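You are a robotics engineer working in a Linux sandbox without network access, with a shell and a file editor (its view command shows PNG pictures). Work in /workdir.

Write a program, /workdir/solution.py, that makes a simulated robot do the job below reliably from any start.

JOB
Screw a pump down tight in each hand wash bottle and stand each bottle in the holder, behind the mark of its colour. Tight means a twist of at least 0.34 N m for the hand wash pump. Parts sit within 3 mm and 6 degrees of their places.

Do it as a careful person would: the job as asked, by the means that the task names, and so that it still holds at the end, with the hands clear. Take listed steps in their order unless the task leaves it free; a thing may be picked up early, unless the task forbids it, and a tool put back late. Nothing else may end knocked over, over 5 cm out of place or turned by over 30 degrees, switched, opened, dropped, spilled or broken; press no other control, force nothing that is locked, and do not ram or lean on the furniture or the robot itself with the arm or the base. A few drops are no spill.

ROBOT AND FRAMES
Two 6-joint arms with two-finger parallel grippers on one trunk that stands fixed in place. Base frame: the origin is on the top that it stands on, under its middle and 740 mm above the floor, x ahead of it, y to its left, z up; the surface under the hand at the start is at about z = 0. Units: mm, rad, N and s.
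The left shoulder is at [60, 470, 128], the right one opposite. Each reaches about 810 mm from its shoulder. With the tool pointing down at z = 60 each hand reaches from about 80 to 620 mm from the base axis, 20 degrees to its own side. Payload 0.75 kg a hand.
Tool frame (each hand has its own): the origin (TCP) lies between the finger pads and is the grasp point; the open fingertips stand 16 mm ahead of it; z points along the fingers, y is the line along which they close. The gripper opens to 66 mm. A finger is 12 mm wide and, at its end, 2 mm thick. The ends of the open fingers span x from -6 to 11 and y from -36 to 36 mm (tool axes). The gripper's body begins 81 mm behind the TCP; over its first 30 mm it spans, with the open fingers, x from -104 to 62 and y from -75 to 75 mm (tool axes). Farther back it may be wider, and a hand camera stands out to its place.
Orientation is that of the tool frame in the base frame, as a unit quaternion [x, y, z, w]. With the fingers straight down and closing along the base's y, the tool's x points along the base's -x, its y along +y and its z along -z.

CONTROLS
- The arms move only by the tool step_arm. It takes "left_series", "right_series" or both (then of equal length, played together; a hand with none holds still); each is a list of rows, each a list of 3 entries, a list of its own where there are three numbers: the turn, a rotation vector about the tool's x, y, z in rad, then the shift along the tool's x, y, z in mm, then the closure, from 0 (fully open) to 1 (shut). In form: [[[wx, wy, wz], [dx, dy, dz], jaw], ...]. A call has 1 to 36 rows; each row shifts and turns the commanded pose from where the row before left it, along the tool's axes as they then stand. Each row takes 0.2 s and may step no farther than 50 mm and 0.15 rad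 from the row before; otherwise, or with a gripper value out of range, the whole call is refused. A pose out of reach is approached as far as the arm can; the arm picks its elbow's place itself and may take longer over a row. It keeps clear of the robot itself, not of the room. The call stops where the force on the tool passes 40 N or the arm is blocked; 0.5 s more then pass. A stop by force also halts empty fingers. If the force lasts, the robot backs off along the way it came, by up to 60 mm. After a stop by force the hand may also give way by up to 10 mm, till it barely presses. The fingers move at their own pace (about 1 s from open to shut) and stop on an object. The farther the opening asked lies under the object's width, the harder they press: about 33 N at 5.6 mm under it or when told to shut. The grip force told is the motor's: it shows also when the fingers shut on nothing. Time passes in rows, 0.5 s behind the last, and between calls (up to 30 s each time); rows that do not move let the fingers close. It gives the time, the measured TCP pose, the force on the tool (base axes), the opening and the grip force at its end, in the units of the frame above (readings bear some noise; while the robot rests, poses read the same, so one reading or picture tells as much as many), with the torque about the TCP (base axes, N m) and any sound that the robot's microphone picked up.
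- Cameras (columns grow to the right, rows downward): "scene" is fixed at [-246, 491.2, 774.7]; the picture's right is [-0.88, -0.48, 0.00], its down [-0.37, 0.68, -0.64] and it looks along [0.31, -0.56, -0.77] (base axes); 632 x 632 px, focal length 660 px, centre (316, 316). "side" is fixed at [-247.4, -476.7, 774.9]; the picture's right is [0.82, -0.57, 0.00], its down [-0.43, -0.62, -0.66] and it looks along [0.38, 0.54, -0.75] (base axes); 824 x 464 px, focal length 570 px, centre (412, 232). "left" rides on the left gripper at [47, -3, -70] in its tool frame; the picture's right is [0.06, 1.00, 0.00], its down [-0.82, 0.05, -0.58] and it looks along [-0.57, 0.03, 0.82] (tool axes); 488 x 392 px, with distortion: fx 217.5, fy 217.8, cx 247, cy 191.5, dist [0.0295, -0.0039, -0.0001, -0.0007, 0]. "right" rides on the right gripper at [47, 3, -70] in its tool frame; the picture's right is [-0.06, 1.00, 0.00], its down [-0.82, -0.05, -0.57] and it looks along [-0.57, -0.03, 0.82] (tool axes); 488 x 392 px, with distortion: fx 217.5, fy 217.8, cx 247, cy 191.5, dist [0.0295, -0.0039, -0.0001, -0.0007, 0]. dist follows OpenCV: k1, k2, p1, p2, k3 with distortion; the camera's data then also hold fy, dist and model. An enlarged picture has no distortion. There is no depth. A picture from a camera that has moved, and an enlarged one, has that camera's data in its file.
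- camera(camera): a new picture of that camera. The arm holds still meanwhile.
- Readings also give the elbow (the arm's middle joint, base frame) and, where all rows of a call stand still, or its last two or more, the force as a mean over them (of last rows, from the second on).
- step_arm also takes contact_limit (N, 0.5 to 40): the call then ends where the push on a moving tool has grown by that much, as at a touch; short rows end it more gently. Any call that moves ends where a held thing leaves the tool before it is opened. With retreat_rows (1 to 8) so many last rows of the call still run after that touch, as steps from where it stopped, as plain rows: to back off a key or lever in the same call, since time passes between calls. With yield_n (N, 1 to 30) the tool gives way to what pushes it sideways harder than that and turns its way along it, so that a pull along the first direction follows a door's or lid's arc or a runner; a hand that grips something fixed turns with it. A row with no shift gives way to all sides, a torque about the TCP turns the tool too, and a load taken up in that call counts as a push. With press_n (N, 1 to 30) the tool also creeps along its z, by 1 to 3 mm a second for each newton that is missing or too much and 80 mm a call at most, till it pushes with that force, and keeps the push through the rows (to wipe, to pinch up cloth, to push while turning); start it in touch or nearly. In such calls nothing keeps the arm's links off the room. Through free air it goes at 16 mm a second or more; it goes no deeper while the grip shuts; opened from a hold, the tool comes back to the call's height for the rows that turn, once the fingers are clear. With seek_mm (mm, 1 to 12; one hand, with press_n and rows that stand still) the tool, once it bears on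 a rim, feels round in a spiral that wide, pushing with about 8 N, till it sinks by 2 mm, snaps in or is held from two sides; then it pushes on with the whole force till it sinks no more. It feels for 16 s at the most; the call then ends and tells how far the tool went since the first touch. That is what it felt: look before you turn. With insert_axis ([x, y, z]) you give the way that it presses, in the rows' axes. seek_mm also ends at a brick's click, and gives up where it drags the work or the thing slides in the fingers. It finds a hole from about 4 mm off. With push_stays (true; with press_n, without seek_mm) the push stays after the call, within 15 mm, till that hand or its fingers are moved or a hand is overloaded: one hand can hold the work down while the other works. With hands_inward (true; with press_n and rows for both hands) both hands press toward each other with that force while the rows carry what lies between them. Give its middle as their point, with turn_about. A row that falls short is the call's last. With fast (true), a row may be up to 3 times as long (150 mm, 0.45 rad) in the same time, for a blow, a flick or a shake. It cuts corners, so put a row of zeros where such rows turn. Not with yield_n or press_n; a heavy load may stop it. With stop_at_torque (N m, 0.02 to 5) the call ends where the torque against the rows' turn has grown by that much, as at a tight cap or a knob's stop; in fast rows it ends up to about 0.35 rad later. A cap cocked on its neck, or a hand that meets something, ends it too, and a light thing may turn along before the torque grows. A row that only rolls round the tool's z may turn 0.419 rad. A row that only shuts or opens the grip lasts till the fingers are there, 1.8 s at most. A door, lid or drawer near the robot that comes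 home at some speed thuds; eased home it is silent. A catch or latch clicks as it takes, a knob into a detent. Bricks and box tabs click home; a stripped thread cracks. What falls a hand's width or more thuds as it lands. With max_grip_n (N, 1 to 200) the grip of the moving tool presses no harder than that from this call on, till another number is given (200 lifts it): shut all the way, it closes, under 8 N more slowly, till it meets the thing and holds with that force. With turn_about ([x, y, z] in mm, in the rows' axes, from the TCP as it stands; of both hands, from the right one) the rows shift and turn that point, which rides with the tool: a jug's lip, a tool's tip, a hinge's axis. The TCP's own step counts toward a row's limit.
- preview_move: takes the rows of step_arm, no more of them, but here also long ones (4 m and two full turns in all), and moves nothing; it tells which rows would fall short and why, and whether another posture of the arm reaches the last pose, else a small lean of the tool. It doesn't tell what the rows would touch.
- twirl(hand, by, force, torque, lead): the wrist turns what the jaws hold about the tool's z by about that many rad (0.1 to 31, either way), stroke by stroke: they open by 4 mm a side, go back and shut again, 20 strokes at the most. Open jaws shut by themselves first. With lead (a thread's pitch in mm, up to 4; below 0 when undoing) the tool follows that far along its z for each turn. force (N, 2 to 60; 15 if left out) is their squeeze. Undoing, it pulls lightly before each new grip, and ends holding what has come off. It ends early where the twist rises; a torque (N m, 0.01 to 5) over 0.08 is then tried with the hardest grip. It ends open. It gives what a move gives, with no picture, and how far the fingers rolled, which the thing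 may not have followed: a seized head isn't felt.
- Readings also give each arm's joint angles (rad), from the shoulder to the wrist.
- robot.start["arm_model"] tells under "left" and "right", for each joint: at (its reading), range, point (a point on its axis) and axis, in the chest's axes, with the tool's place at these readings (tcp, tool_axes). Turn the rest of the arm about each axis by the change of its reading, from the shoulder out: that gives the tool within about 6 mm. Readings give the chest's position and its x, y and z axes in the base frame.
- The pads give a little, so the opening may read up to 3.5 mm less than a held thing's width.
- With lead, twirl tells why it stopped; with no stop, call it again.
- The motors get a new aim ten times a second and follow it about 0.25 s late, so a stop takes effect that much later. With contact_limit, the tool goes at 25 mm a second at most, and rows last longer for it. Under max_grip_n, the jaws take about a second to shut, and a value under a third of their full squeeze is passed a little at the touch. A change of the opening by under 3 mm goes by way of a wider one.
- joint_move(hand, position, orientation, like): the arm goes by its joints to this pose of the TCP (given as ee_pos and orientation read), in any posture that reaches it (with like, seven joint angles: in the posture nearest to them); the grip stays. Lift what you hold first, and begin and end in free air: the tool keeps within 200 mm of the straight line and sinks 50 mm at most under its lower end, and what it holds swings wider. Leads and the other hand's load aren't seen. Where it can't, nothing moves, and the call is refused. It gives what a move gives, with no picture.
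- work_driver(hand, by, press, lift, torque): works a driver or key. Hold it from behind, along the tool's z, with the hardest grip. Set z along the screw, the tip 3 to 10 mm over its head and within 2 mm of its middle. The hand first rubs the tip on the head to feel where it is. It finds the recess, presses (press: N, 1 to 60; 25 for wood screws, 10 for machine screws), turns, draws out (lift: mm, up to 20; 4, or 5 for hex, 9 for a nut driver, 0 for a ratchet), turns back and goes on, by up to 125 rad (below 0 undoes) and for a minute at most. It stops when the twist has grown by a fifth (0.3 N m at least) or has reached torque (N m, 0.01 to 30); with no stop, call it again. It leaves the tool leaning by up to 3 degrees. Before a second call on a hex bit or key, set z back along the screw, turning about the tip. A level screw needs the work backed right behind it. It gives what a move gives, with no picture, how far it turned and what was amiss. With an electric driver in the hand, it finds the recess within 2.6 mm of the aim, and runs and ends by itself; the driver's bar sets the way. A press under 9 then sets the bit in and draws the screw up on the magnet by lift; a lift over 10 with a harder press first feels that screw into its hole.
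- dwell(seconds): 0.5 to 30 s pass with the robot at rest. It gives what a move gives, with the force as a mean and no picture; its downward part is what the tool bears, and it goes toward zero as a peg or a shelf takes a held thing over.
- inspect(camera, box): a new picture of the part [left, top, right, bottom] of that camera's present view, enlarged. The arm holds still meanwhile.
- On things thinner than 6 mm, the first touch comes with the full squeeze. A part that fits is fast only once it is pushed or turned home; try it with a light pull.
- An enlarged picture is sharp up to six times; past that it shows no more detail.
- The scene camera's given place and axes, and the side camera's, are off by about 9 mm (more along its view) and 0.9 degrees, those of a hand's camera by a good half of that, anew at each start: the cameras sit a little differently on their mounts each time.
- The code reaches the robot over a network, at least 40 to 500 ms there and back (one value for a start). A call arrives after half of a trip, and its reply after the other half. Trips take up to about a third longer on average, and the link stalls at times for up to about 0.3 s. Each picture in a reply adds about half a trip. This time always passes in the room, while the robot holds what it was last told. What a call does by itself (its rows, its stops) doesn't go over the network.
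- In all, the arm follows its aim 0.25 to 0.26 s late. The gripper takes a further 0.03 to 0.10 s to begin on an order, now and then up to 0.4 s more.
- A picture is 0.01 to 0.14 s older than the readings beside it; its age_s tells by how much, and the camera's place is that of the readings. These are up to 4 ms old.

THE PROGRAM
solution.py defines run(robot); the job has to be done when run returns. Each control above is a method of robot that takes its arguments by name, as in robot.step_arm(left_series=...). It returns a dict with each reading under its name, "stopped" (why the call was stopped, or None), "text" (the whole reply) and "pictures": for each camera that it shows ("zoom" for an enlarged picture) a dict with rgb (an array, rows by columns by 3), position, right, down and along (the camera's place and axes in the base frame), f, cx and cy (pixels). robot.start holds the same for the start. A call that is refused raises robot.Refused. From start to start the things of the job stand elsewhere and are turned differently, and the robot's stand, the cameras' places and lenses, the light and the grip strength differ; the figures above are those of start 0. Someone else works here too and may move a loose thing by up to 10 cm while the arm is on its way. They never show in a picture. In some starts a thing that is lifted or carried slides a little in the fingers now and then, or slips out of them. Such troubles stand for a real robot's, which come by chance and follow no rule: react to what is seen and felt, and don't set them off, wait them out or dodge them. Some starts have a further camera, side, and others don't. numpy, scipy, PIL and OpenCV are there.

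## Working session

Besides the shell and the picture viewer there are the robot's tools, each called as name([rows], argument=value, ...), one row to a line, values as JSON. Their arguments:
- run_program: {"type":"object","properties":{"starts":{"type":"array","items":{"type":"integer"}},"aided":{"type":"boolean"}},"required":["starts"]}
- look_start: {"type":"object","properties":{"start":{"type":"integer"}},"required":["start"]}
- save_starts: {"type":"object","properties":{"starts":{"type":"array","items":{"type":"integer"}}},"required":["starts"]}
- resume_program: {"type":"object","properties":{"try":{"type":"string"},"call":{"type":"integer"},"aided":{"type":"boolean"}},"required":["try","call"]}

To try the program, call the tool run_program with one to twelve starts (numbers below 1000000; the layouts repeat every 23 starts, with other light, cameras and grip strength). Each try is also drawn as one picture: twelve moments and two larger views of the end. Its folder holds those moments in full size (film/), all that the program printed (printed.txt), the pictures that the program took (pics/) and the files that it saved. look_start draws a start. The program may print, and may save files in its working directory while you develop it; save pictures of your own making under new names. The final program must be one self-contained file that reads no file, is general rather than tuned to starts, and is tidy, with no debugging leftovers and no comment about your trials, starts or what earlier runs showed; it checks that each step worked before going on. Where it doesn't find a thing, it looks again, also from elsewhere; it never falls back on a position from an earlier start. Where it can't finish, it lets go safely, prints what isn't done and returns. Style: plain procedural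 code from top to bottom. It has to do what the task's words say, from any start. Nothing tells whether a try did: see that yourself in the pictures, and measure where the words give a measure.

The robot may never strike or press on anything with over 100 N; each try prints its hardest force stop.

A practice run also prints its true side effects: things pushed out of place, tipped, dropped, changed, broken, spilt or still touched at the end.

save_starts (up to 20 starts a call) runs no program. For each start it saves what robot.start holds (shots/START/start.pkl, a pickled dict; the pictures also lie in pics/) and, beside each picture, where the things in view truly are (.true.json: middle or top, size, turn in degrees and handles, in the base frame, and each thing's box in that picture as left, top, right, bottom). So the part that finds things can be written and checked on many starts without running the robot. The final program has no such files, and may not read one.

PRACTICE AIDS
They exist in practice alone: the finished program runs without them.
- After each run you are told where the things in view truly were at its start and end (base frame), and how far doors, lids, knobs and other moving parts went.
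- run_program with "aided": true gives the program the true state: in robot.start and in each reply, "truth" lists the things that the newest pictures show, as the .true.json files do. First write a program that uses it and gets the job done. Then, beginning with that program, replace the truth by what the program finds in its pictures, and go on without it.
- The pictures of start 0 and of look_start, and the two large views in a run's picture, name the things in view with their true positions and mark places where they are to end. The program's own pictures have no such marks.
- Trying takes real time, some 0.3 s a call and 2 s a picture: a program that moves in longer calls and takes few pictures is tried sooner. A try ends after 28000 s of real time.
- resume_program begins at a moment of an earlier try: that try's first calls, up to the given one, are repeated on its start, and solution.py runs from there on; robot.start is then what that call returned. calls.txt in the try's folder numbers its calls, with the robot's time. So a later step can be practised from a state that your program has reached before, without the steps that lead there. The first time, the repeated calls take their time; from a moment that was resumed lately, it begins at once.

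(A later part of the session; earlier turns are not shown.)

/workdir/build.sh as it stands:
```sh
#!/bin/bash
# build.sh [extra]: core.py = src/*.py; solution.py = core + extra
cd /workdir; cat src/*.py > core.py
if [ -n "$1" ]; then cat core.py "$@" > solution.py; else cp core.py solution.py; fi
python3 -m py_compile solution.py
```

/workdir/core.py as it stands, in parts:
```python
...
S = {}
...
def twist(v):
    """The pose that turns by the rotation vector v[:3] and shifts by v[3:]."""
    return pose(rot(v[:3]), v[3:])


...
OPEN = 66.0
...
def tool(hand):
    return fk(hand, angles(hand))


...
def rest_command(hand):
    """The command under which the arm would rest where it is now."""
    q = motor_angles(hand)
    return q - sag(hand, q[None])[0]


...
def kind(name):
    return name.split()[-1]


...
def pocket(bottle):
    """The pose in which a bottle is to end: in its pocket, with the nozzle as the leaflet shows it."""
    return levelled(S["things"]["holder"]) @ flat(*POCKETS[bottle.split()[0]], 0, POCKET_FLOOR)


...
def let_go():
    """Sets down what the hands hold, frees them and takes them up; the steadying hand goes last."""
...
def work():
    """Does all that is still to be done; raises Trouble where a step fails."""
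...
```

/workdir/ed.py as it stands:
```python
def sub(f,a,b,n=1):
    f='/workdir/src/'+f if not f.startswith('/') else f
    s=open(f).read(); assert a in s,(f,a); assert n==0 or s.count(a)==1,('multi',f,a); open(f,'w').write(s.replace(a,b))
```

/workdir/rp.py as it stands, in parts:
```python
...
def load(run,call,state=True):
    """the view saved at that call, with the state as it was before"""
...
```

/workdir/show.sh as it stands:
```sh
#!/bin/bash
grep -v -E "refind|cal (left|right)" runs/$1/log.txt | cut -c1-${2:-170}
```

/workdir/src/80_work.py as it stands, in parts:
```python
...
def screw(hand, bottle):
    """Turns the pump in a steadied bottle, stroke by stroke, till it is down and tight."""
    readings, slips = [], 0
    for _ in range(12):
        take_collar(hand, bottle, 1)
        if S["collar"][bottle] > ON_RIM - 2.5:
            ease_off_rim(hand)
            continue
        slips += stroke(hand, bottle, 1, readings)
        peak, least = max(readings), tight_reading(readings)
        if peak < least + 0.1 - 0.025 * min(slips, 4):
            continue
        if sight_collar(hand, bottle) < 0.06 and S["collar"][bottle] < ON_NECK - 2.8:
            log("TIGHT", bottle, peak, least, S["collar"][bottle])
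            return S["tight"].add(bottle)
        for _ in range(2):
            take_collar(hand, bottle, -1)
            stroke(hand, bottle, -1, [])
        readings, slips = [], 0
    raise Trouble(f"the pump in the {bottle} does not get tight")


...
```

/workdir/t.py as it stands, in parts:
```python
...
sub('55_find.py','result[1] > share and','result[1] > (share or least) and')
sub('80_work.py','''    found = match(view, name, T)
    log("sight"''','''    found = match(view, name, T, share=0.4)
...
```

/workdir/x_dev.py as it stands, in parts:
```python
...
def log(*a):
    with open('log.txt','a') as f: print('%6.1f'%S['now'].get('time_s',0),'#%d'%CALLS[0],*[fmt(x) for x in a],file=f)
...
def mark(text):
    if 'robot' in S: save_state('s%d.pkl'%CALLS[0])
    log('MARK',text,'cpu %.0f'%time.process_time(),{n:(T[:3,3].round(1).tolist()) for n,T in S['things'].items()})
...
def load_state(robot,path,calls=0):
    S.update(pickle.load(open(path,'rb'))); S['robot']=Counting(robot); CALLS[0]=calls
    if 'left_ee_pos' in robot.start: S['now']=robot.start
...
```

```bash
cd /workdir && python3 - <<'E'
from ed import sub
sub('80_work.py','0.1 - 0.025 * min(slips, 4)','0.1 - 0.02 * min(slips, 4)')
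E
cat x1.py; ./show.sh 028_start3 200 | grep -v " roll " | grep -E "MARK|SHIFT|in hand|over|into" | cut -c1-150
```

```text
def run(robot):
    load_state(robot,'/workdir/runs/025_start6/s61.pkl',97)
    S.update(pickle.load(open('/workdir/runs/025_start6/v97.pkl','rb'))['state'])
    for h in HANDS: S[h].setdefault('barred',[])
    hand,name='right','blue bottle'
    grip=in_hand(hand,name)
    for i in range(8):
        step(hand,[[[0,0,0],[0,0,0],1]])
        try: in_hand(hand,name)
        except Trouble as e:
            log(e,*ft(hand)); picture(hand); picture('scene'); return
    start=at_rest(name,where(name))
    for H in (6,12,18,25):
        bring(hand,name,moved(start,H*UP))
        try: in_hand(hand,name)
        except Trouble as e:
            log(e,*ft(hand)); picture(hand); picture('scene'); return
 178.8 #67 MARK surveyed cpu 27 {'leaflet': [420.9, -2.8, -0.9], 'holder': [204.0, 40.2, 0.1], 'blue bottle': [192.2, -126.1, 0.0], 'purple bottle': [
 178.8 #67 SHIFT first pump right [ 280.  -300.    15.8] 18.00 True [ 1.44 -1.04  1.44 -1.9   5.75  0.  ]
 226.6 #83 in hand first pump [ 0.95 -0.11 -0.09  0.16 -0.83  0.49] [ 136.71 -278.07   33.75] 1.00 149 F [-0.7  0.3 -3.1] M [ 0.04 -0.03 -0.01] w 29.9
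 231.9 #85 in hand first pump [ 0.15 -0.06  0.05  0.   -0.04  0.06] [ 278.59 -300.47   34.1 ] 1.00 149 F [-2.8 -2.1 -0.2] M [ 0.06 -0.07  0.04] w 29.9
 256.4 #95 SHIFT blue bottle right [ 205. -195.    0.] 18.00 True [  0.    -3.14  -0.     0.     0.   115.  ]
 283.7 #112 in hand blue bottle [-0.06 -0.4   0.74  0.15 -0.48 -0.42] [ 191.63 -128.48   17.93] 0.93 86 F [-0.2 -0.5 -4.8] M [0.03 0.   0.01] w 24.30 
 287.6 #114 in hand blue bottle [-0.1  -0.05  0.6   0.08 -0.11 -0.08] [ 203.13 -193.29   18.94] 0.91 87 F [ 1.2  3.1 -2.2] M [ 0.03  0.   -0.07] w 24.
 330.7 #136 MARK steadied blue bottle cpu 47 {'leaflet': [420.9, -2.8, -0.9], 'holder': [204.0, 40.2, 0.1], 'blue bottle': [202.6, -196.3, 1.0], 'purp
 356.8 #152 in hand first pump [-0.49  0.17  0.   -0.73  0.57 -0.13] [ 266.98 -294.16   50.09] 1.00 103 F [ 0.6 -0.5 -2.8] M [ 0.08 -0.02  0.02] w 30.
 364.2 #154 in hand first pump [ 2.5   1.5  -1.04 -1.17  0.31 -0.13] [ 206.71 -198.    227.67] 0.86 134 F [-0.1  0.3  1.9] M [-0.05 -0.08 -0.01] w 30.
 371.6 #158 in hand first pump [ 1.22 -0.73 -0.32  0.17  0.09 -0.1 ] [ 206.58 -197.98  196.16] 0.89 133 F [ 0.8 -0.9  1.7] M [0.   0.01 0.08] w 30.20 
 377.7 #160 in hand first pump [ 0.38 -0.7  -0.18  0.04 -0.06  0.02] [ 203.59 -196.87  148.44] 0.95 112 F [ 0.8 -1.   1.7] M [-0.02  0.06  0.06] w 30.
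 389.6 #165 in hand first pump [ 0.66 -2.59  0.32  0.28 -0.01 -0.32] [ 204.24 -195.85  120.27] 0.93 111 F [-1.2 -1.8  9.8] M [-0.15  0.04  0.01] w 30.
 395.3 #167 in hand first pump [ 0.2  -1.35  0.08  0.28  0.07  0.07] [ 203.64 -196.    114.53] 0.91 113 F [-2.9 -2.5  0.6] M [0.   0.05 0.06] w 30.10 
 540.5 #240 MARK fitted blue bottle cpu 57 {'leaflet': [420.9, -2.8, -0.9], 'holder': [204.0, 40.2, 0.1], 'blue bottle': [202.9, -197.0, 0.0], 'purple
 540.5 #240 SHIFT second pump left [205.  270.   15.8] 18.00 True [ 1.44 -1.04  1.44 -1.88  5.67  0.  ]
 580.9 #261 in hand second pump [ 1.04 -0.05 -0.86 -0.29 -1.2   0.06] [166.7  218.26  32.93] 1.00 145 F [ 0.8  0.8 -2.9] M [-0.04 -0.02  0.  ] w 30.30
 588.1 #265 in hand second pump [-0.04  0.05 -0.05 -0.01 -0.07  0.03] [205.14 271.08  32.61] 1.00 144 F [ 1.2 -1.4 -1.1] M [ 0.   -0.06 -0.06] w 30.30
 606.8 #272 SHIFT purple bottle left [ 40. 210.   0.] 18.00 True [  0.41  -3.11  -0.     0.     0.   114.91]
 632.1 #287 in hand purple bottle [-0.29 -0.32  0.41  0.23 -0.27 -0.27] [ -2.62 131.2   17.04] 0.94 85 F [ 0.7  0.1 -3.8] M [-0.06 -0.02 -0.03] w 23.7
 636.2 #289 in hand purple bottle [-0.07 -0.01  0.21  0.02 -0.11 -0.09] [ 38.39 210.31  18.71] 0.93 85 F [-0.5 -4.4 -1.9] M [-0.05  0.    0.05] w 23.7
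 680.4 #311 MARK steadied purple bottle cpu 78 {'leaflet': [420.9, -2.8, -0.9], 'holder': [204.0, 40.2, 0.1], 'blue bottle': [202.9, -197.0, 0.0], 'pu
 704.4 #324 in hand second pump [ 0.12  0.03 -0.02  0.07  0.46  0.25] [191.58 269.21  48.35] 0.99 106 F [-0.3  0.9 -3.5] M [-0.03  0.03 -0.03] w 29.70
 718.2 #327 in hand second pump [-0.03  0.02  0.01  0.03 -0.03 -0.17] [ 34.59 212.76 229.53] 0.96 144 F [ 0.  -0.5  0.4] M [-0.05  0.03 -0.02] w 29.70
 726.8 #332 in hand second pump [ 0.04  0.05 -0.04 -0.03  0.01  0.09] [ 38.46 211.98 197.95] 0.97 139 F [-0.6 -0.2  1.4] M [-0.02 -0.09 -0.01] w 29.70
 732.1 #334 in hand second pump [ 0.01 -0.36  0.04  0.04 -0.03 -0.21] [ 39.96 213.19 150.33] 0.97 119 F [-0.1 -0.9  1.9] M [ 0.02 -0.09 -0.03] w 29.70
 744.5 #341 in hand second pump [ 0.45 -0.54  0.12  0.16  0.   -0.05] [ 40.47 212.34 120.44] 0.94 116 F [-1.2  2.6  9. ] M [ 0.17  0.06 -0.03] w 29.70
 750.5 #343 in hand second pump [ 0.12 -0.05  0.01  0.01  0.03  0.04] [ 40.78 212.58 120.29] 0.93 116 F [-1.  -3.4  2.5] M [ 0.05  0.02 -0.06] w 29.70
 756.7 #345 in hand second pump [-0.18  0.19 -0.09  0.03  0.02 -0.01] [ 41.04 213.93 117.39] 0.95 119 F [-2.8 -3.3 -2.4] M [ 0.01  0.01 -0.07] w 29.70
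 900.2 #420 MARK fitted purple bottle cpu 93 {'leaflet': [420.9, -2.8, -0.9], 'holder': [204.0, 40.2, 0.1], 'blue bottle': [202.9, -197.0, 0.0], 'purp
 900.2 #420 SHIFT blue bottle right [205.24  88.07   7.  ] 41.00 True [ -0.    -2.99  -0.     1.05  -0.   114.56]
 927.5 #437 in hand blue bottle [ 0.66 -0.04 -0.26  0.13  1.63 -0.49] [ 202.83 -196.87   42.94] 0.87 137 F [-0.3  0.4 -4.4] M [0.07 0.   0.04] w 30.10
 941.1 #442 in hand blue bottle [-0.21 -4.48  0.35  0.59  0.09  0.98] [205.85  80.58  38.87] 0.89 133 F [1.8 6.4 0.8] M [-0.09  0.04 -0.04] w 30.10 31
 941.1 #446 in hand blue bottle [-0.04  0.18  0.07 -0.06  0.06  0.08] [205.91  80.92  38.76] 0.89 133 F [1.8 6.4 0.8] M [-0.09  0.04 -0.04] w 30.10 31
 956.2 #451 over [ 0.44  0.39 26.18] F [-0.53 -1.16 -2.72] M [ 0.05  0.01 -0.02] w 30.10 32.10
 959.0 #452 into [ 0.47 -1.65 15.56] F [ 0.2 -0.7 -0.2] M [-0.11  0.01 -0.01] w 30.10 31.80
 959.0 #453 in hand blue bottle [-0.21 -0.05 -0.46  0.02 -0.16  0.08] [206.19  86.39  22.48] 0.83 131 F [ 0.2 -0.7 -0.2] M [-0.11  0.01 -0.01] w 30.10
 972.0 #459 MARK stood blue bottle cpu 98 {'leaflet': [420.9, -2.8, -0.9], 'holder': [204.0, 40.2, 0.1], 'blue bottle': [204.8, 90.3, 7.6], 'purple bo
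 972.0 #459 SHIFT purple bottle left [214.49  -6.48   7.  ] 41.00 True [  0.     3.14   0.     0.     0.   113.84]
1005.9 #476 in hand purple bottle [-0.25  0.06 -0.02  0.37 -0.36  0.02] [ 39.3  213.91  41.42] 0.92 142 F [ 0.5  0.2 -4.7] M [-0.04 -0.03  0.03] w 29.
1013.8 #478 in hand purple bottle [ 0.01  0.06 -0.09  0.08 -0.01 -0.23] [213.54  -5.37  43.63] 0.89 142 F [-2.   6.4 -3.6] M [-0.06 -0.01  0.05] w 29.
1013.8 #482 in hand purple bottle [-0.01 -0.   -0.04  0.    0.03 -0.  ] [213.58  -5.37  43.63] 0.89 142 F [-2.   6.4 -3.6] M [-0.06 -0.01  0.05] w 29.
1022.5 #484 over [-0.91  0.02 24.75] F [-0.1 -1.3  0.2] M [ 0.07 -0.06  0.04] w 29.80 31.80
1025.1 #485 into [ 0.13 -0.91 14.84] F [ 1.  -0.5 -1. ] M [ 0.05  0.   -0.02] w 29.80 32.20
1025.1 #486 in hand purple bottle [-0.05 -0.03  0.07  0.05  0.01 -0.05] [214.72  -7.39  21.89] 0.88 143 F [ 1.  -0.5 -1. ] M [ 0.05  0.   -0.02] w 29.
1036.1 #492 MARK stood purple bottle cpu 106 {'leaflet': [420.9, -2.8, -0.9], 'holder': [204.0, 40.2, 0.1], 'blue bottle': [204.8, 90.3, 7.6], 'purple
1041.3 #497 MARK end cpu 107 {'leaflet': [421.5, -13.5, 1.0], 'holder': [204.1, 40.4, 0.3], 'blue bottle': [205.0, 89.4, 7.0], 'purple bottle': [213.5
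```

```bash
cd /workdir && for s in 3 15 16 17 18 6; do echo "== $s"; ./show.sh 028_start$s 200 | grep -E "MARK|SHIFT" | cut -c1-70; done
cat > x_drop.py <<'E'

import glob,os
def resumed(robot):
    t=robot.start['time_s']
    for (run,call),test in TESTS.items():
        st=pickle.load(open(f'/workdir/runs/{run}/s{call}.pkl','rb'))
        if np.linalg.norm(np.subtract(st['now']['left_ee_pos'],robot.start.get('left_ee_pos',st['now']['left_ee_pos'])))<3 and abs(st['now']['time_s']-t)<8:
            load_state(robot,f'/workdir/runs/{run}/s{call}.pkl',call); return test
    raise SystemExit('no test for %s'%t)
_step=step
ARMED=[]
def step(hand,rows,**o):
    if ARMED and S[hand]['load']:
        name=list(S[hand]['load'])[0]
        T=tool(hand); P=[]
        for r in rows:
            T=T@twist(np.r_[r[0],r[1]]); P.append(T@S[hand]['load'][name])
        hits=[k for k,p in enumerate(P) if ARMED[0](name,p)]
        if hits:
            k=hits[0]; ARMED.pop()
            jaw=1-(S[hand]['held width']+9)/OPEN
            rows=rows[:k]+[[r[0],r[1],jaw] for r in rows[k:k+3]]
            _step(hand,rows); S[hand]['jaw']=jaw
            S[hand]['command'],S[hand]['drag']=rest_command(hand),np.zeros(6)
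            log('STAGED DROP',name,P[k][:3,3]); return 'staged drop'
    return _step(hand,rows,**o)
def run(robot):
    ARMED.append(resumed(robot))
    while S["setbacks"] < 5:
        try:
            work(); print('done'); break
        except Trouble as trouble:
            print("Trouble:", trouble); S["setbacks"] += 1; let_go()
    mark('end')
def to_pocket(d): return lambda n,p: n in S['tight'] and p[2,3]>35 and np.linalg.norm((p-pocket(n))[:2,3])<d
E
```

```text
== 3
 178.8 #67 MARK surveyed cpu 27 {'leaflet': [420.9, -2.8, -0.9], 'hold
 178.8 #67 SHIFT first pump right [ 280.  -300.    15.8] 18.00 True [ 
 256.4 #95 SHIFT blue bottle right [ 205. -195.    0.] 18.00 True [  0
 330.7 #136 MARK steadied blue bottle cpu 47 {'leaflet': [420.9, -2.8,
 540.5 #240 MARK fitted blue bottle cpu 57 {'leaflet': [420.9, -2.8, -
 540.5 #240 SHIFT second pump left [205.  270.   15.8] 18.00 True [ 1.
 606.8 #272 SHIFT purple bottle left [ 40. 210.   0.] 18.00 True [  0.
 680.4 #311 MARK steadied purple bottle cpu 78 {'leaflet': [420.9, -2.
 900.2 #420 MARK fitted purple bottle cpu 93 {'leaflet': [420.9, -2.8,
 900.2 #420 SHIFT blue bottle right [205.24  88.07   7.  ] 41.00 True 
 972.0 #459 MARK stood blue bottle cpu 98 {'leaflet': [420.9, -2.8, -0
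 972.0 #459 SHIFT purple bottle left [214.49  -6.48   7.  ] 41.00 True
1036.1 #492 MARK stood purple bottle cpu 106 {'leaflet': [420.9, -2.8,
1041.3 #497 MARK end cpu 107 {'leaflet': [421.5, -13.5, 1.0], 'holder'
== 15
 170.1 #64 MARK surveyed cpu 27 {'leaflet': [425.6, 23.6, -0.3], 'hold
 170.1 #64 SHIFT blue bottle right [ 235. -255.    0.] 18.00 True [  1
 255.2 #104 MARK steadied blue bottle cpu 38 {'leaflet': [425.6, 23.6,
 467.2 #217 MARK fitted blue bottle cpu 56 {'leaflet': [425.6, 23.6, -
 467.2 #217 SHIFT purple bottle left [115. 255.   0.] 18.00 True [ -1.
 538.7 #264 MARK steadied purple bottle cpu 63 {'leaflet': [425.6, 23.
 725.4 #368 MARK fitted purple bottle cpu 73 {'leaflet': [425.6, 23.6,
 725.4 #368 SHIFT blue bottle right [200.31 111.44   7.  ] 41.00 True 
 794.1 #412 MARK stood blue bottle cpu 79 {'leaflet': [425.6, 23.6, -0
 794.1 #412 SHIFT purple bottle left [187.33  17.33   7.  ] 41.00 True
 854.6 #446 MARK stood purple bottle cpu 87 {'leaflet': [425.6, 23.6, 
 865.5 #454 MARK end cpu 89 {'leaflet': [425.5, 23.9, 0.8], 'holder': 
== 16
 159.1 #64 MARK surveyed cpu 26 {'leaflet': [436.3, 88.9, 1.0], 'holde
 159.1 #64 SHIFT first pump right [ 250.  -225.    15.8] 18.00 True [ 
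 219.3 #90 SHIFT blue bottle right [ 130. -165.    0.] 18.00 True [  0
 277.5 #128 MARK steadied blue bottle cpu 47 {'leaflet': [436.3, 88.9,
 445.0 #229 MARK fitted blue bottle cpu 56 {'leaflet': [436.3, 88.9, 1
 445.0 #229 SHIFT purple bottle left [ 70. 165.   0.] 18.00 True [  0.
 506.8 #274 MARK steadied purple bottle cpu 62 {'leaflet': [436.3, 88.
 677.1 #375 MARK fitted purple bottle cpu 71 {'leaflet': [436.3, 88.9,
 677.1 #375 SHIFT blue bottle right [248.48  90.52   7.  ] 41.00 True 
 732.5 #414 MARK stood blue bottle cpu 77 {'leaflet': [436.3, 88.9, 1.
 732.5 #414 SHIFT purple bottle left [239.77  -4.08   7.  ] 41.00 True
 788.5 #451 MARK stood purple bottle cpu 83 {'leaflet': [436.3, 88.9, 
 796.0 #456 MARK end cpu 85 {'leaflet': [437.2, 89.6, 1.5], 'holder': 
== 17
 161.7 #62 MARK surveyed cpu 27 {'leaflet': [474.0, 38.1, 0.7], 'holde
 197.6 #76 MARK steadied blue bottle cpu 31 {'leaflet': [474.0, 38.1, 
 388.4 #192 MARK fitted blue bottle cpu 42 {'leaflet': [474.0, 38.1, 0
 388.4 #192 SHIFT first pump left [265.  300.   15.8] 18.00 True [ 1.2
 438.1 #223 SHIFT purple bottle left [ 55. 195.   0.] 18.00 True [  0.
 500.9 #265 MARK steadied purple bottle cpu 54 {'leaflet': [474.0, 38.
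 692.6 #373 MARK fitted purple bottle cpu 66 {'leaflet': [474.0, 38.1,
 692.6 #373 SHIFT blue bottle right [210.27  77.23   7.  ] 41.00 True 
 748.5 #410 MARK stood blue bottle cpu 73 {'leaflet': [474.0, 38.1, 0.
 748.5 #410 SHIFT purple bottle left [224.77 -16.66   7.  ] 41.00 True
 804.1 #446 MARK stood purple bottle cpu 81 {'leaflet': [474.0, 38.1, 
 808.9 #451 MARK end cpu 82 {'leaflet': [474.6, 38.7, 1.2], 'holder': 
== 18
 166.8 #66 MARK surveyed cpu 29 {'leaflet': [472.0, -37.2, 0.4], 'hold
 166.8 #66 SHIFT blue bottle right [ 280. -105.    0.] 18.00 True [  0
 249.2 #103 MARK steadied blue bottle cpu 39 {'leaflet': [472.0, -37.2
 433.1 #207 MARK fitted blue bottle cpu 51 {'leaflet': [472.0, -37.2, 
 433.1 #207 SHIFT second pump left [310.  345.   15.8] 18.00 True [  1
 491.4 #240 SHIFT purple bottle left [175. 240.   0.] 18.00 True [  0.
 553.3 #280 MARK steadied purple bottle cpu 63 {'leaflet': [472.0, -37
 767.6 #411 MARK fitted purple bottle cpu 72 {'leaflet': [472.0, -37.2
 767.6 #411 SHIFT blue bottle right [164.07  55.39   7.  ] 41.00 True 
 825.1 #449 MARK stood blue bottle cpu 78 {'leaflet': [472.0, -37.2, 0
 825.1 #449 SHIFT purple bottle left [165.76 -39.6    7.  ] 41.00 True
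 887.1 #484 MARK stood purple bottle cpu 86 {'leaflet': [472.0, -37.2,
 892.1 #489 MARK end cpu 88 {'leaflet': [472.2, -37.0, 1.0], 'holder':
== 6
 159.2 #63 MARK surveyed cpu 29 {'leaflet': [427.2, 30.1, 1.1], 'holde
 159.2 #63 SHIFT second pump right [ 280.  -300.    15.8] 18.00 True [
 221.4 #90 SHIFT blue bottle right [  -5. -240.    0.] 18.00 True [  0
 286.3 #130 MARK steadied blue bottle cpu 48 {'leaflet': [427.2, 30.1,
 467.7 #241 MARK fitted blue bottle cpu 59 {'leaflet': [427.2, 30.1, 1
 467.7 #241 SHIFT purple bottle left [190. 165.   0.] 18.00 True [  0.
 530.9 #286 MARK steadied purple bottle cpu 66 {'leaflet': [427.2, 30.
 708.4 #394 MARK fitted purple bottle cpu 78 {'leaflet': [427.2, 30.1,
 708.4 #394 SHIFT blue bottle right [181.37 -20.87   7.  ] 41.00 True 
 767.8 #440 MARK stood blue bottle cpu 88 {'leaflet': [427.2, 30.1, 1.
 767.8 #440 SHIFT purple bottle left [ 163.21 -114.11    7.  ] 41.00 T
 822.6 #476 MARK stood purple bottle cpu 95 {'leaflet': [427.2, 30.1, 
 830.5 #484 MARK end cpu 97 {'leaflet': [426.2, 51.5, -1.9], 'holder':
```

```bash
cd /workdir && cat > x_tests.py <<'E'
TESTS={('028_start17',373):to_pocket(150),('028_start16',375):to_pocket(55),('028_start18',449):to_pocket(25),
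       ('028_start17',76):lambda n,p:kind(n)=='pump' and p[2,3]>150,('028_start16',128):lambda n,p:kind(n)=='pump' and p[2,3]>222}
E
./build.sh x_dev.py x_drop.py x_tests.py
```

```text
(no output)
```

resume_program(try="028_start17", call=373)

```text
start 17: the program ran to its end; ended at 1051 s after 202 calls; force stops 0; side effects: none; picture: runs/029_start17/film.png
truly, at the start (base frame, mm): bottle holder middle [213.0, 28.0, 14.0], turned -81.0 degrees; hand wash bottle middle [34.0, -206.0, 56.0], turned 93.0 degrees; hand wash bottle middle [92.0, 151.0, 56.0], turned -130.0 degrees; hand wash pump middle [227.0, 336.0, 11.0], turned -100.0 degrees; hand wash pump middle [306.0, -244.0, 11.0], turned -87.0 degrees; hand wash leaflet middle [473.0, 41.0, 133.0], turned -94.0 degrees
truly, at the end (base frame, mm): bottle holder middle [213.0, 28.0, 14.0], turned -81.0 degrees; hand wash bottle middle [146.0, -135.0, 34.0], turned 28.0 degrees; hand wash bottle middle [58.0, 194.0, 56.0], turned -129.0 degrees; hand wash pump middle [48.0, 184.0, 72.0], turned -137.0 degrees; hand wash pump middle [150.0, -152.0, 22.0], turned -78.0 degrees
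Trouble: the right arm was stopped on its way: staged drop
Trouble: not found: blue bottle
Trouble: not found: blue bottle
Trouble: not found: blue bottle
Trouble: not found: blue bottle
```

resume_program(try="028_start16", call=375)

```text
start 16: the program ran to its end; ended at 1101 s after 221 calls; force stops 0; side effects: none; picture: runs/030_start16/film.png
truly, at the start (base frame, mm): bottle holder middle [238.0, 42.0, 14.0], turned -96.0 degrees; hand wash bottle middle [135.0, -112.0, 56.0], turned -87.0 degrees; hand wash bottle middle [68.0, 179.0, 56.0], turned 95.0 degrees; hand wash pump middle [162.0, 285.0, 11.0], turned -71.0 degrees; hand wash pump middle [284.0, -237.0, 11.0], turned -68.0 degrees; hand wash leaflet middle [435.0, 90.0, 133.0], turned -96.0 degrees
truly, at the end (base frame, mm): bottle holder middle [238.0, 42.0, 14.0], turned -96.0 degrees; hand wash bottle middle [220.0, 36.0, 84.0], turned 178.0 degrees; hand wash bottle middle [74.0, 166.0, 56.0], turned 96.0 degrees; hand wash pump middle [65.0, 157.0, 74.0], turned -134.0 degrees; hand wash pump middle [225.0, 23.0, 100.0], turned -72.0 degrees; hand wash leaflet middle [435.0, 90.0, 133.0], turned -96.0 degrees
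Trouble: the right arm was stopped on its way: staged drop
Trouble: not found: blue bottle
Trouble: not found: blue bottle
Trouble: not found: blue bottle
Trouble: not found: blue bottle
```

```bash
cd /workdir && ls runs | tail -4 && ./show.sh 029_start17 170 | head -30; ./show.sh 030_start16 170 | head -30
```

```text
028_start6
028_start8
029_start17
030_start16
 689.4 #377 MARK surveyed cpu 4 {'leaflet': [474.4, 38.2, 1.3], 'holder': [212.3, 28.8, 0.2], 'blue bottle': [36.6, -204.4, -0.0], 'purple bottle': [56.7, 193.2, -0.0]}
 689.4 #377 SHIFT blue bottle right [210.83  76.62   7.  ] 41.00 True [  3.13  -0.    -0.24   1.05  -0.   114.91]
 699.2 #383 sight right blue bottle ([  36.55 -204.7    -0.08] [-0.02 -0.33 -0.05] 0.89 173)
 703.5 #385 sight right blue bottle ([  36.69 -204.85   -0.23] [ 0.14 -0.15 -0.15] 0.92 165)
 706.3 #386 at grip [-0.01  0.01  0.    0.39 -0.5   0.58]
 708.3 #388 gripped [-0.01  0.01  0.    0.18 -0.45  1.39] F [0.91 1.28 4.01] M [ 0.01 -0.15 -0.02] w 29.70 32.00
 711.3 #390 in hand blue bottle [-0.3   0.03  0.01 -0.28 -0.46  0.26] [  34.69 -205.94   42.16] 0.88 132 F [ 0.6  0.3 -5.1] M [0.02 0.02 0.03] w 29.70 32.30
 716.3 #391 STAGED DROP blue bottle [136.8  -43.    36.74]
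 716.3 #391 Trouble: the right arm was stopped on its way: staged drop @ work>shift>carry>run_legs
 716.3 #391 MARK trouble cpu 7 {'leaflet': [474.4, 38.2, 1.3], 'holder': [212.3, 28.8, 0.2], 'blue bottle': [36.7, -204.9, -0.2], 'purple bottle': [56.7, 193.2, -0.0]}
 721.6 #393 MARK let go cpu 7 {'leaflet': [474.4, 38.2, 1.3], 'holder': [212.3, 28.8, 0.2], 'blue bottle': [36.7, -204.9, -0.2], 'purple bottle': [56.7, 193.2, -0.0]}
 820.1 #449 Trouble: not found: blue bottle @ work>survey>confirm>examine>sweep
 820.1 #449 MARK trouble cpu 20 {'leaflet': [474.5, 38.7, 1.2], 'holder': [212.5, 29.8, 0.2], 'purple bottle': [57.3, 194.0, 0.0]}
 823.8 #450 MARK let go cpu 20 {'leaflet': [474.5, 38.7, 1.2], 'holder': [212.5, 29.8, 0.2], 'purple bottle': [57.3, 194.0, 0.0]}
 904.7 #490 Trouble: not found: blue bottle @ work>survey>confirm>sweep
 904.7 #490 MARK trouble cpu 31 {'leaflet': [473.7, 38.4, 1.1], 'holder': [211.8, 29.4, 0.2], 'purple bottle': [57.3, 194.0, 0.0]}
 909.6 #491 MARK let go cpu 31 {'leaflet': [473.7, 38.4, 1.1], 'holder': [211.8, 29.4, 0.2], 'purple bottle': [57.3, 194.0, 0.0]}
 974.1 #533 Trouble: not found: blue bottle @ work>survey>confirm>sweep
 974.1 #533 MARK trouble cpu 39 {'leaflet': [474.9, 38.8, 1.2], 'holder': [212.8, 29.3, 0.2], 'purple bottle': [57.3, 194.0, 0.0]}
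 977.0 #534 MARK let go cpu 39 {'leaflet': [474.9, 38.8, 1.2], 'holder': [212.8, 29.3, 0.2], 'purple bottle': [57.3, 194.0, 0.0]}
1050.1 #575 Trouble: not found: blue bottle @ work>survey>confirm>sweep
1050.1 #575 MARK trouble cpu 48 {'leaflet': [473.8, 38.8, 1.1], 'holder': [211.8, 29.7, 0.1], 'purple bottle': [57.3, 194.0, 0.0]}
1050.1 #575 MARK let go cpu 48 {'leaflet': [473.8, 38.8, 1.1], 'holder': [211.8, 29.7, 0.1], 'purple bottle': [57.3, 194.0, 0.0]}
1050.1 #575 MARK end cpu 48 {'leaflet': [473.8, 38.8, 1.1], 'holder': [211.8, 29.7, 0.1], 'purple bottle': [57.3, 194.0, 0.0]}
 675.2 #379 MARK surveyed cpu 3 {'leaflet': [436.6, 88.7, 1.4], 'holder': [238.7, 43.4, 0.1], 'blue bottle': [126.7, -164.8, -0.0], 'purple bottle': [71.7, 169.3, 0.0]}
 675.2 #379 SHIFT blue bottle right [248.87  90.18   7.  ] 41.00 True [  3.11  -0.    -0.47   2.07   0.   114.14]
 685.3 #386 sight right blue bottle ([ 127.18 -164.19    0.18] [0.49 0.63 0.21] 0.93 172)
 688.8 #388 sight right blue bottle ([ 126.93 -164.39    0.11] [-0.24 -0.2  -0.06] 0.91 168)
 691.5 #389 at grip [ 0.   -0.01  0.01 -0.11 -0.63 -0.2 ]
 693.5 #391 gripped [ 0.   -0.01  0.   -0.95 -1.02  0.69] F [1.3  0.77 3.24] M [ 0.05 -0.13 -0.1 ] w 30.00 28.80
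 696.5 #393 in hand blue bottle [-0.66  0.34 -0.45 -0.42 -1.14  0.33] [ 125.83 -163.27   41.25] 0.84 142 F [ 0.4  0.2 -4.2] M [0.08 0.01 0.03] w 30.00 29.10
 704.4 #394 STAGED DROP blue bottle [216.79  48.76  40.87]
 704.4 #394 Trouble: the right arm was stopped on its way: staged drop @ work>shift>carry>run_legs
 704.4 #394 MARK trouble cpu 6 {'leaflet': [436.6, 88.7, 1.4], 'holder': [238.7, 43.4, 0.1], 'blue bottle': [126.9, -164.4, 0.1], 'purple bottle': [71.7, 169.3, 0.0]}
 709.9 #396 MARK let go cpu 6 {'leaflet': [436.6, 88.7, 1.4], 'holder': [238.7, 43.4, 0.1], 'blue bottle': [126.9, -164.4, 0.1], 'purple bottle': [71.7, 169.3, 0.0]}
 813.8 #450 Trouble: not found: blue bottle @ work>survey>confirm>examine>sweep
 813.8 #450 MARK trouble cpu 19 {'leaflet': [436.3, 89.0, 1.4], 'holder': [238.2, 44.0, 0.3], 'purple bottle': [71.3, 170.6, 0.0]}
 816.1 #451 MARK let go cpu 20 {'leaflet': [436.3, 89.0, 1.4], 'holder': [238.2, 44.0, 0.3], 'purple bottle': [71.3, 170.6, 0.0]}
 914.4 #509 Trouble: not found: blue bottle @ work>survey>confirm>examine>sweep
 914.4 #509 MARK trouble cpu 38 {'leaflet': [435.9, 89.2, 1.4], 'holder': [237.9, 44.3, 0.3], 'purple bottle': [74.1, 165.6, 0.0]}
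 920.4 #510 MARK let go cpu 38 {'leaflet': [435.9, 89.2, 1.4], 'holder': [237.9, 44.3, 0.3], 'purple bottle': [74.1, 165.6, 0.0]}
1000.9 #553 Trouble: not found: blue bottle @ work>survey>confirm>sweep
1000.9 #553 MARK trouble cpu 49 {'leaflet': [437.0, 88.5, 1.5], 'holder': [239.0, 43.7, 0.1], 'purple bottle': [74.1, 165.6, 0.0]}
1003.8 #554 MARK let go cpu 49 {'leaflet': [437.0, 88.5, 1.5], 'holder': [239.0, 43.7, 0.1], 'purple bottle': [74.1, 165.6, 0.0]}
1096.6 #595 Trouble: not found: blue bottle @ work>survey>confirm>sweep
1096.6 #595 MARK trouble cpu 59 {'leaflet': [436.4, 89.0, 1.4], 'holder': [238.3, 43.9, 0.2], 'purple bottle': [74.1, 165.6, 0.0]}
1101.4 #596 MARK let go cpu 59 {'leaflet': [436.4, 89.0, 1.4], 'holder': [238.3, 43.9, 0.2], 'purple bottle': [74.1, 165.6, 0.0]}
1101.4 #596 MARK end cpu 59 {'leaflet': [436.4, 89.0, 1.4], 'holder': [238.3, 43.9, 0.2], 'purple bottle': [74.1, 165.6, 0.0]}
```

View /workdir/runs/029_start17/film.png

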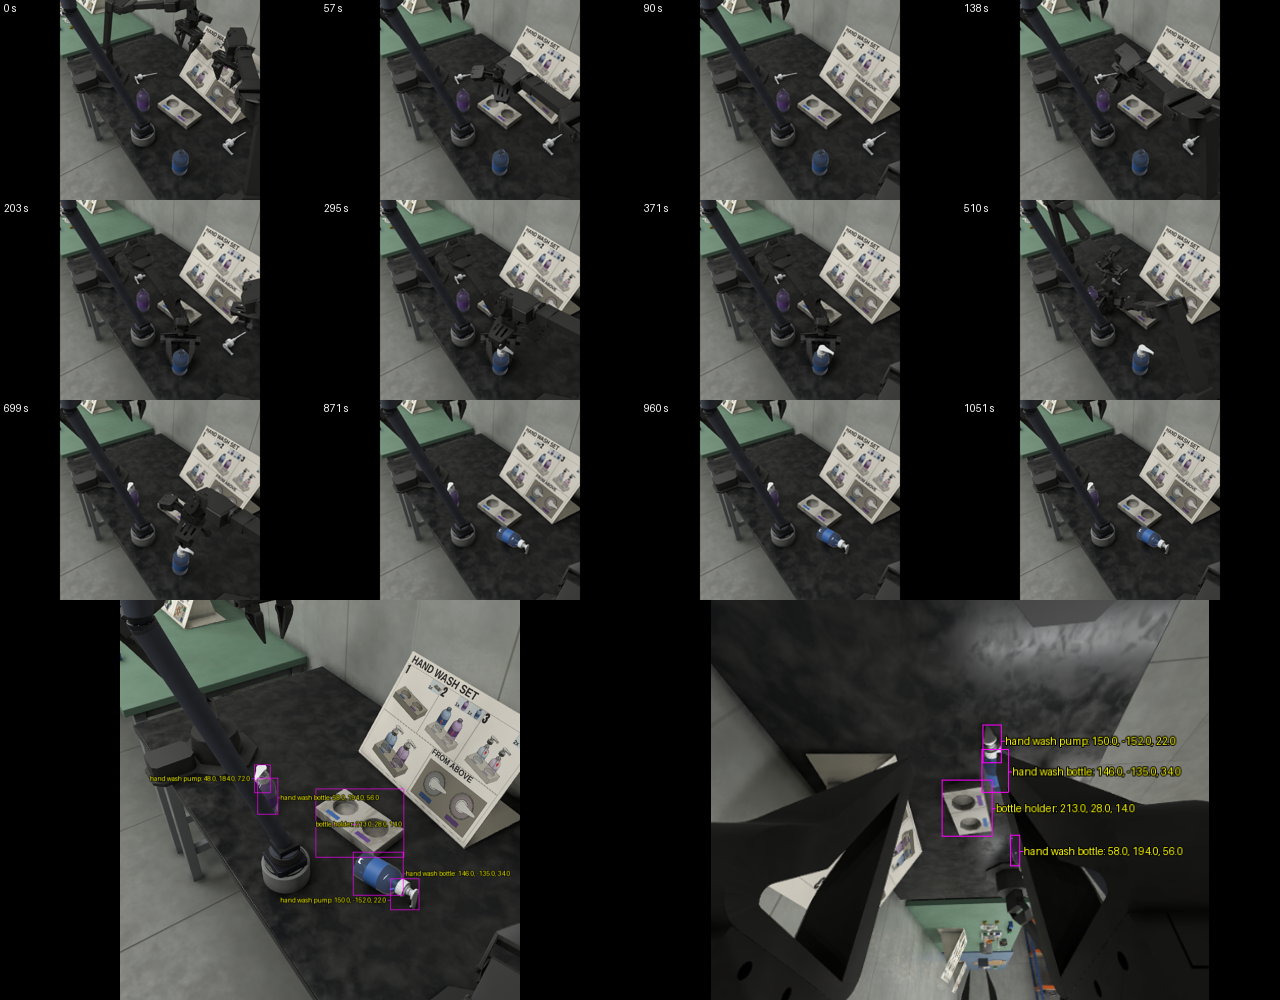

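View /workdir/runs/030_start16/film.png

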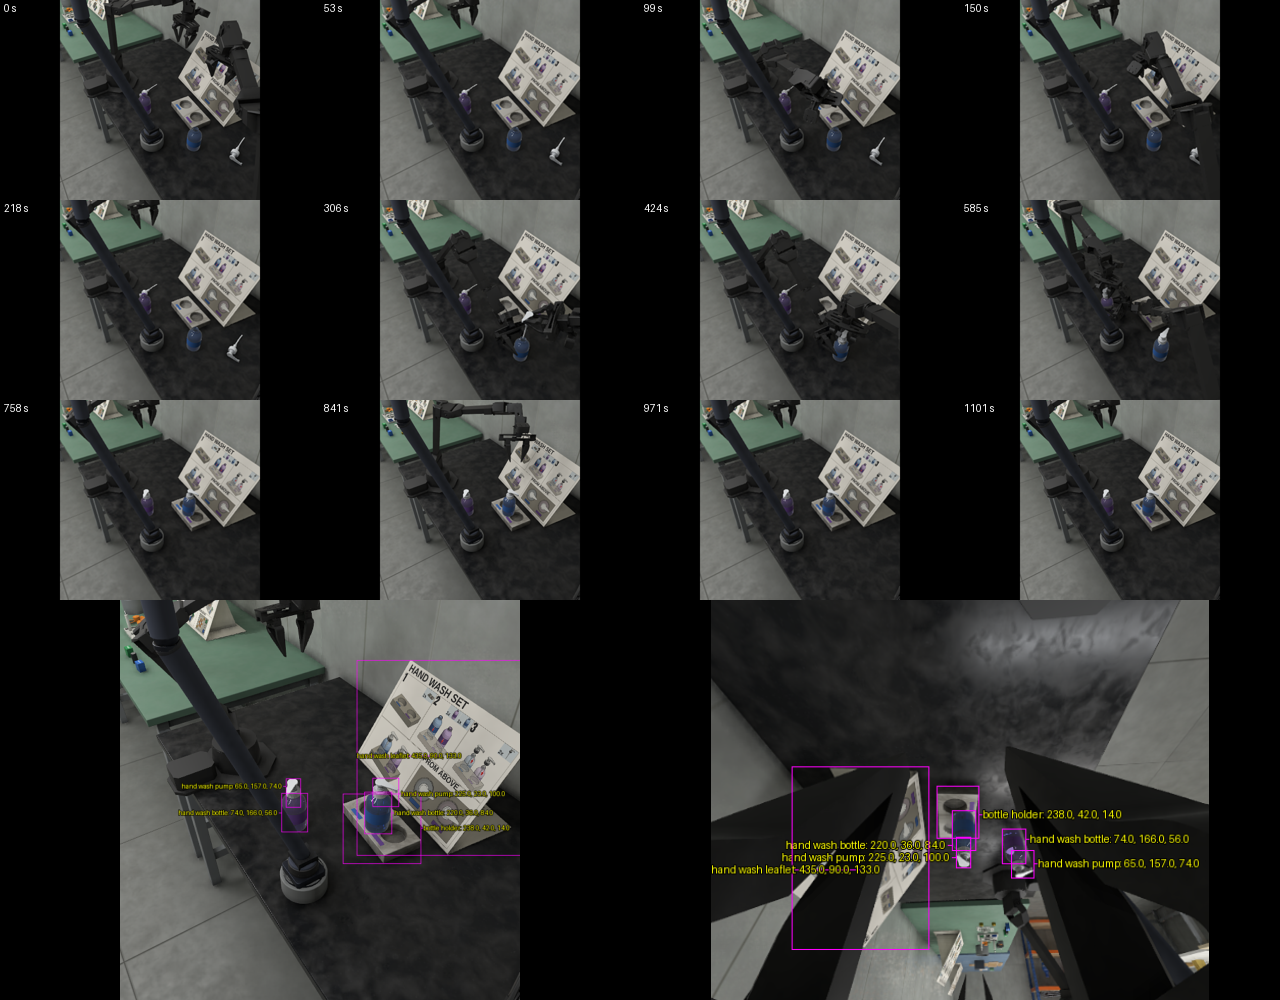

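```bash
cd /workdir && for f in runs/0[12]*/log.txt; do if grep -q -E "left the tool|slipped out|does not lie" $f; then echo "== $f"; grep -E "SHIFT|left the tool|slipped out|does not lie|gripped" $f | grep -v TEXT | cut -c1-150 | grep -B6 -E "left the tool|slipped out|does not lie" | grep -v -E "^--" | grep -v gripped; fi; done
```

```text
== runs/027_start6/log.txt
 251.5 #121    STOP stopped in row 5 (right hand): the held thing left the tool; the commanded pose is now the measured one
== runs/028_start21/log.txt
 484.1 #247 SHIFT first pump left [205.  270.   15.8] 18.00 True [ 1.44 -1.04  1.44 -1.88  5.68  0.  ]
 536.1 #276 SHIFT purple bottle left [ 55. 195.   0.] 18.00 True [  0.    -3.14  -0.     0.     0.   114.99]
 555.9 #290    STOP stopped in row 9 (left hand): the held thing left the tool; the commanded pose is now the measured one
 559.3 #290 Trouble: the left arm was stopped on its way: stopped in row 9 (left hand): the held thing left the tool; the commanded pose is now the me
== runs/028_start8/log.txt
 574.2 #277 SHIFT first pump left [235.  285.   15.8] 18.00 True [ 1.44 -1.04  1.44 -1.9   5.72  0.  ]
 627.2 #305 SHIFT purple bottle left [100. 165.   0.] 18.00 True [  0.     3.14   0.     0.     0.   115.02]
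 652.7 #323    STOP stopped in row 7 (left hand): the held thing left the tool; the commanded pose is now the measured one
 656.0 #323 Trouble: the left arm was stopped on its way: stopped in row 7 (left hand): the held thing left the tool; the commanded pose is now the me
```

```bash
cd /workdir && for d in 025_start6 025_start15 028_start6 028_start15; do echo "== $d"; ./show.sh $d 170 | grep -E "SHIFT|Trouble|in hand|STOP" | awk '/SHIFT|Trouble|STOP/ {print; next} {gsub(/[][]/," "); m=0; for(i=7;i<=9;i++){v=$i<0?-$i:$i; if(v>m)m=v}; t=0; for(i=10;i<=12;i++){v=$i<0?-$i:$i; if(v>t)t=v}; if (m>4||t>2.5) print}' | cut -c1-150; done; echo; echo "all larger in-hand changes:"; for f in runs/02[58]*/log.txt; do grep "in hand" $f | sed 's/[][]/ /g' | awk -v f=$f '{m=0; for(i=7;i<=9;i++){v=$i<0?-$i:$i; if(v>m)m=v}; t=0; for(i=10;i<=12;i++){v=$i<0?-$i:$i; if(v>t)t=v}; if (m>4||t>2.5) print substr(f,6,12),$2,$5,$6,$7,$8,$9,"|",$10,$11,$12,"z",$15,"share",$16}'; done
```

```text
== 025_start6
 162.5 #61 SHIFT second pump right [ 175.  -285.    15.8] 8.00 True [  0.65   1.28  -0.87  -4.8    7.4  -73.73]
 200.8 #75 in hand second pump   1.24  0.36 -6.08  1.39 -1.35 -0.37    104.43 -331.3    23.35  0.95 43 F  -1.   0.5 -1.7  M  -0.01 -0.12  0.01  w 3.20
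 219.2 #85 SHIFT blue bottle right [ 280. -240.    0.] 8.00 True [  0.     3.14   0.     0.     0.   114.94]
 245.5 #99 in hand blue bottle  -4.35 24.54  2.36  4.76 -0.47  7.93    229.46 -218.2    10.55  0.94 69 F  -3.4 -1.8 -1.4  M   0.04  0.   -0.03  w 24.0
 443.6 #217 SHIFT purple bottle left [190. 165.   0.] 8.00 True [  0.    -3.14  -0.     0.     0.   114.99]
 672.6 #368 SHIFT blue bottle right [180.98 -19.94   7.  ] 41.00 True [  3.14   0.     0.     0.     0.   115.32]
 726.7 #408 SHIFT purple bottle left [ 163.05 -113.24    7.  ] 41.00 True [  0.     2.84  -0.    -2.07   0.   113.74]
== 025_start15
 171.1 #60 SHIFT blue bottle right [ 235. -255.    0.] 8.00 True [  1.2  -2.9  -0.    0.    0.  114.9]
 436.5 #199 SHIFT purple bottle left [115. 255.   0.] 8.00 True [ -1.81  -2.36  -0.18   0.     0.   114.98]
 466.1 #219 in hand purple bottle  -0.17 -3.34 -0.57  1.39 -0.3   7.15   116.13 253.59   2.    0.94 99 F  -0.1 -4.  -1.4  M  0.03 0.02 0.03  w 23.90 3
 546.9 #268    STOP stopped in row 7 (left hand): the force on the tool changed by as much as was asked; the commanded pose now lies on the row's line
 549.0 #269 in hand second pump   2.07 -4.25 -0.    0.54 -0.13 -0.19   108.75 264.05 208.13  0.66 104 F  -1.8 -1.   0.   M  -0.24 -0.05  0.02  w 29.70
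 717.5 #366 SHIFT blue bottle right [200.36 111.85   7.  ] 41.00 True [ -3.11   0.     0.47   2.07   0.   114.79]
 732.8 #375 Trouble: a pose is out of the right arm's reach @ work>shift>pick>take>grasp>slide
 743.2 #381 SHIFT purple bottle left [187.72  17.83   7.  ] 41.00 True [ -3.13   0.    -0.24  -1.05   0.   114.08]
 795.3 #414 SHIFT blue bottle right [200.83 111.93   7.  ] 41.00 True [ -3.11  -0.     0.47   2.07   0.   114.78]
 816.2 #420 Trouble: a pose is out of the right arm's reach @ work>shift>pick>take>grasp>slide
 826.8 #426 SHIFT blue bottle right [200.42 111.7    7.  ] 41.00 True [ -3.11   0.     0.47   2.07   0.   114.78]
 843.8 #431 Trouble: a pose is out of the right arm's reach @ work>shift>pick>take>grasp>slide
 854.3 #437 SHIFT blue bottle right [199.8  111.61   7.  ] 41.00 True [ -3.11  -0.     0.47   2.07   0.   114.78]
 871.2 #442 Trouble: a pose is out of the right arm's reach @ work>shift>pick>take>grasp>slide
 881.8 #448 SHIFT blue bottle right [199.69 111.56   7.  ] 41.00 True [  3.11   0.    -0.47   2.07   0.   114.76]
 900.4 #454 Trouble: a pose is out of the right arm's reach @ work>shift>pick>take>grasp>slide
 911.8 #461 SHIFT blue bottle right [199.65 111.64   7.  ] 41.00 True [ -3.11  -0.     0.47   2.07   0.   114.8 ]
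 929.8 #467 Trouble: a pose is out of the right arm's reach @ work>shift>pick>take>grasp>slide
 941.4 #474 SHIFT blue bottle right [200.4 111.2   7. ] 41.00 True [  3.06  -0.    -0.7    3.04   0.   114.42]
 982.0 #484 Trouble: a pose is out of the right arm's reach @ work>shift>pick>take>slide
 988.3 #487 SHIFT blue bottle right [200.53 111.37   7.  ] 41.00 True [  3.11   0.    -0.47   2.07   0.   114.81]
1007.0 #493 Trouble: a pose is out of the right arm's reach @ work>shift>pick>take>grasp>slide
== 028_start6
 159.2 #63 SHIFT second pump right [ 280.  -300.    15.8] 18.00 True [  0.65   1.28  -0.87  -4.8    7.39 -73.73]
 198.4 #79 in hand second pump   2.18  0.22 -6.23  0.78 -1.64 -0.6     104.51 -330.72   36.28  0.90 46 F   0.3  0.2 -1.6  M   0.05 -0.01  0.03  w 3.60
 221.4 #90 SHIFT blue bottle right [  -5. -240.    0.] 18.00 True [  0.     3.14   0.     0.     0.   114.94]
 467.7 #241 SHIFT purple bottle left [190. 165.   0.] 18.00 True [  0.     3.14   0.     0.     0.   114.99]
 708.4 #394 SHIFT blue bottle right [181.37 -20.87   7.  ] 41.00 True [  3.14   0.     0.     0.     0.   115.22]
 729.6 #411 in hand blue bottle  -2.46 -0.73  0.74 -0.31 -2.75  0.39     -3.62 -239.45   39.76  0.89 120 F   0.4  0.9 -4.8  M  0.01 0.03 0.08  w 29.90
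 767.8 #440 SHIFT purple bottle left [ 163.21 -114.11    7.  ] 41.00 True [  0.     2.84  -0.    -2.07   0.   114.24]
== 028_start15
 170.1 #64 SHIFT blue bottle right [ 235. -255.    0.] 18.00 True [  1.2   -2.9   -0.     0.     0.   114.89]
 467.2 #217 SHIFT purple bottle left [115. 255.   0.] 18.00 True [ -1.81  -2.36  -0.18   0.     0.   114.98]
 725.4 #368 SHIFT blue bottle right [200.31 111.44   7.  ] 41.00 True [ -3.11   0.     0.47   2.07   0.   115.15]
 794.1 #412 SHIFT purple bottle left [187.33  17.33   7.  ] 41.00 True [ -3.13   0.    -0.24  -1.05   0.   113.48]

all larger in-hand changes:
025_start13/ #390 blue bottle 5.89 0.25 19.7 | -0.37 -0.1 -0.01 z 41.01 share 0.91
025_start14/ #313 first pump 2.63 -4.48 -1.18 | 0.99 0.26 0.03 z 229.21 share 0.97
025_start15/ #219 purple bottle -0.17 -3.34 -0.57 | 1.39 -0.3 7.15 z 2. share 0.94
025_start15/ #269 second pump 2.07 -4.25 -0. | 0.54 -0.13 -0.19 z 208.13 share 0.66
025_start18/ #117 first pump 1.63 8.82 -1.39 | -1.62 0.62 3.36 z 194.53 share 0.99
025_start18/ #136 first pump 0.01 0.59 0.85 | 2.63 0.04 2.14 z 151.28 share 0.81
025_start18/ #143 first pump -0.97 -39.57 1.83 | 7.51 -0.99 -7.1 z 126.82 share 0.96
025_start18/ #251 second pump 1.15 8.15 -0.38 | -1.37 1.03 3.7 z 226.97 share 0.97
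025_start18/ #268 second pump 0.8 -6.66 -0.26 | 0.38 1.25 5.45 z 146.7 share 0.93
025_start18/ #275 second pump -0.1 -1.38 0.16 | -0.91 0.6 3.31 z 116.31 share 0.80
025_start19/ #426 blue bottle 3.32 -0.03 21.31 | -0. 0.51 -0.02 z 41.72 share 0.93
025_start20/ #308 second pump 2.59 -0.49 -1.56 | 4.21 0.26 0.78 z 233.32 share 1.00
025_start4/l #197 second pump 1.55 -0.96 -3.86 | 0.66 -2.86 0.57 z 24.51 share 0.89
025_start4/l #276 second pump 0.47 7.14 -0.59 | 0.48 0.37 3.39 z 114.86 share 0.98
025_start6/l #75 second pump 1.24 0.36 -6.08 | 1.39 -1.35 -0.37 z 23.35 share 0.95
025_start6/l #99 blue bottle -4.35 24.54 2.36 | 4.76 -0.47 7.93 z 10.55 share 0.94
028_start18/ #229 second pump 0.14 7.1 -1.2 | -0.32 -2.14 0.75 z 26.69 share 0.98
028_start18/ #232 second pump 0.09 9.42 0.94 | -1.34 -0.06 1.1 z 24.25 share 0.92
028_start21/ #364 first pump 4.11 6.23 -2.58 | -3.93 0.48 -0.35 z 227.65 share 0.95
028_start3/l #442 blue bottle -0.21 -4.48 0.35 | 0.59 0.09 0.98 z 38.87 share 0.89
028_start6/l #79 second pump 2.18 0.22 -6.23 | 0.78 -1.64 -0.6 z 36.28 share 0.90
028_start6/l #411 blue bottle -2.46 -0.73 0.74 | -0.31 -2.75 0.39 z 39.76 share 0.89
```

```bash
cd /workdir && ./build.sh x_dev.py
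```

```text
(no output)
```

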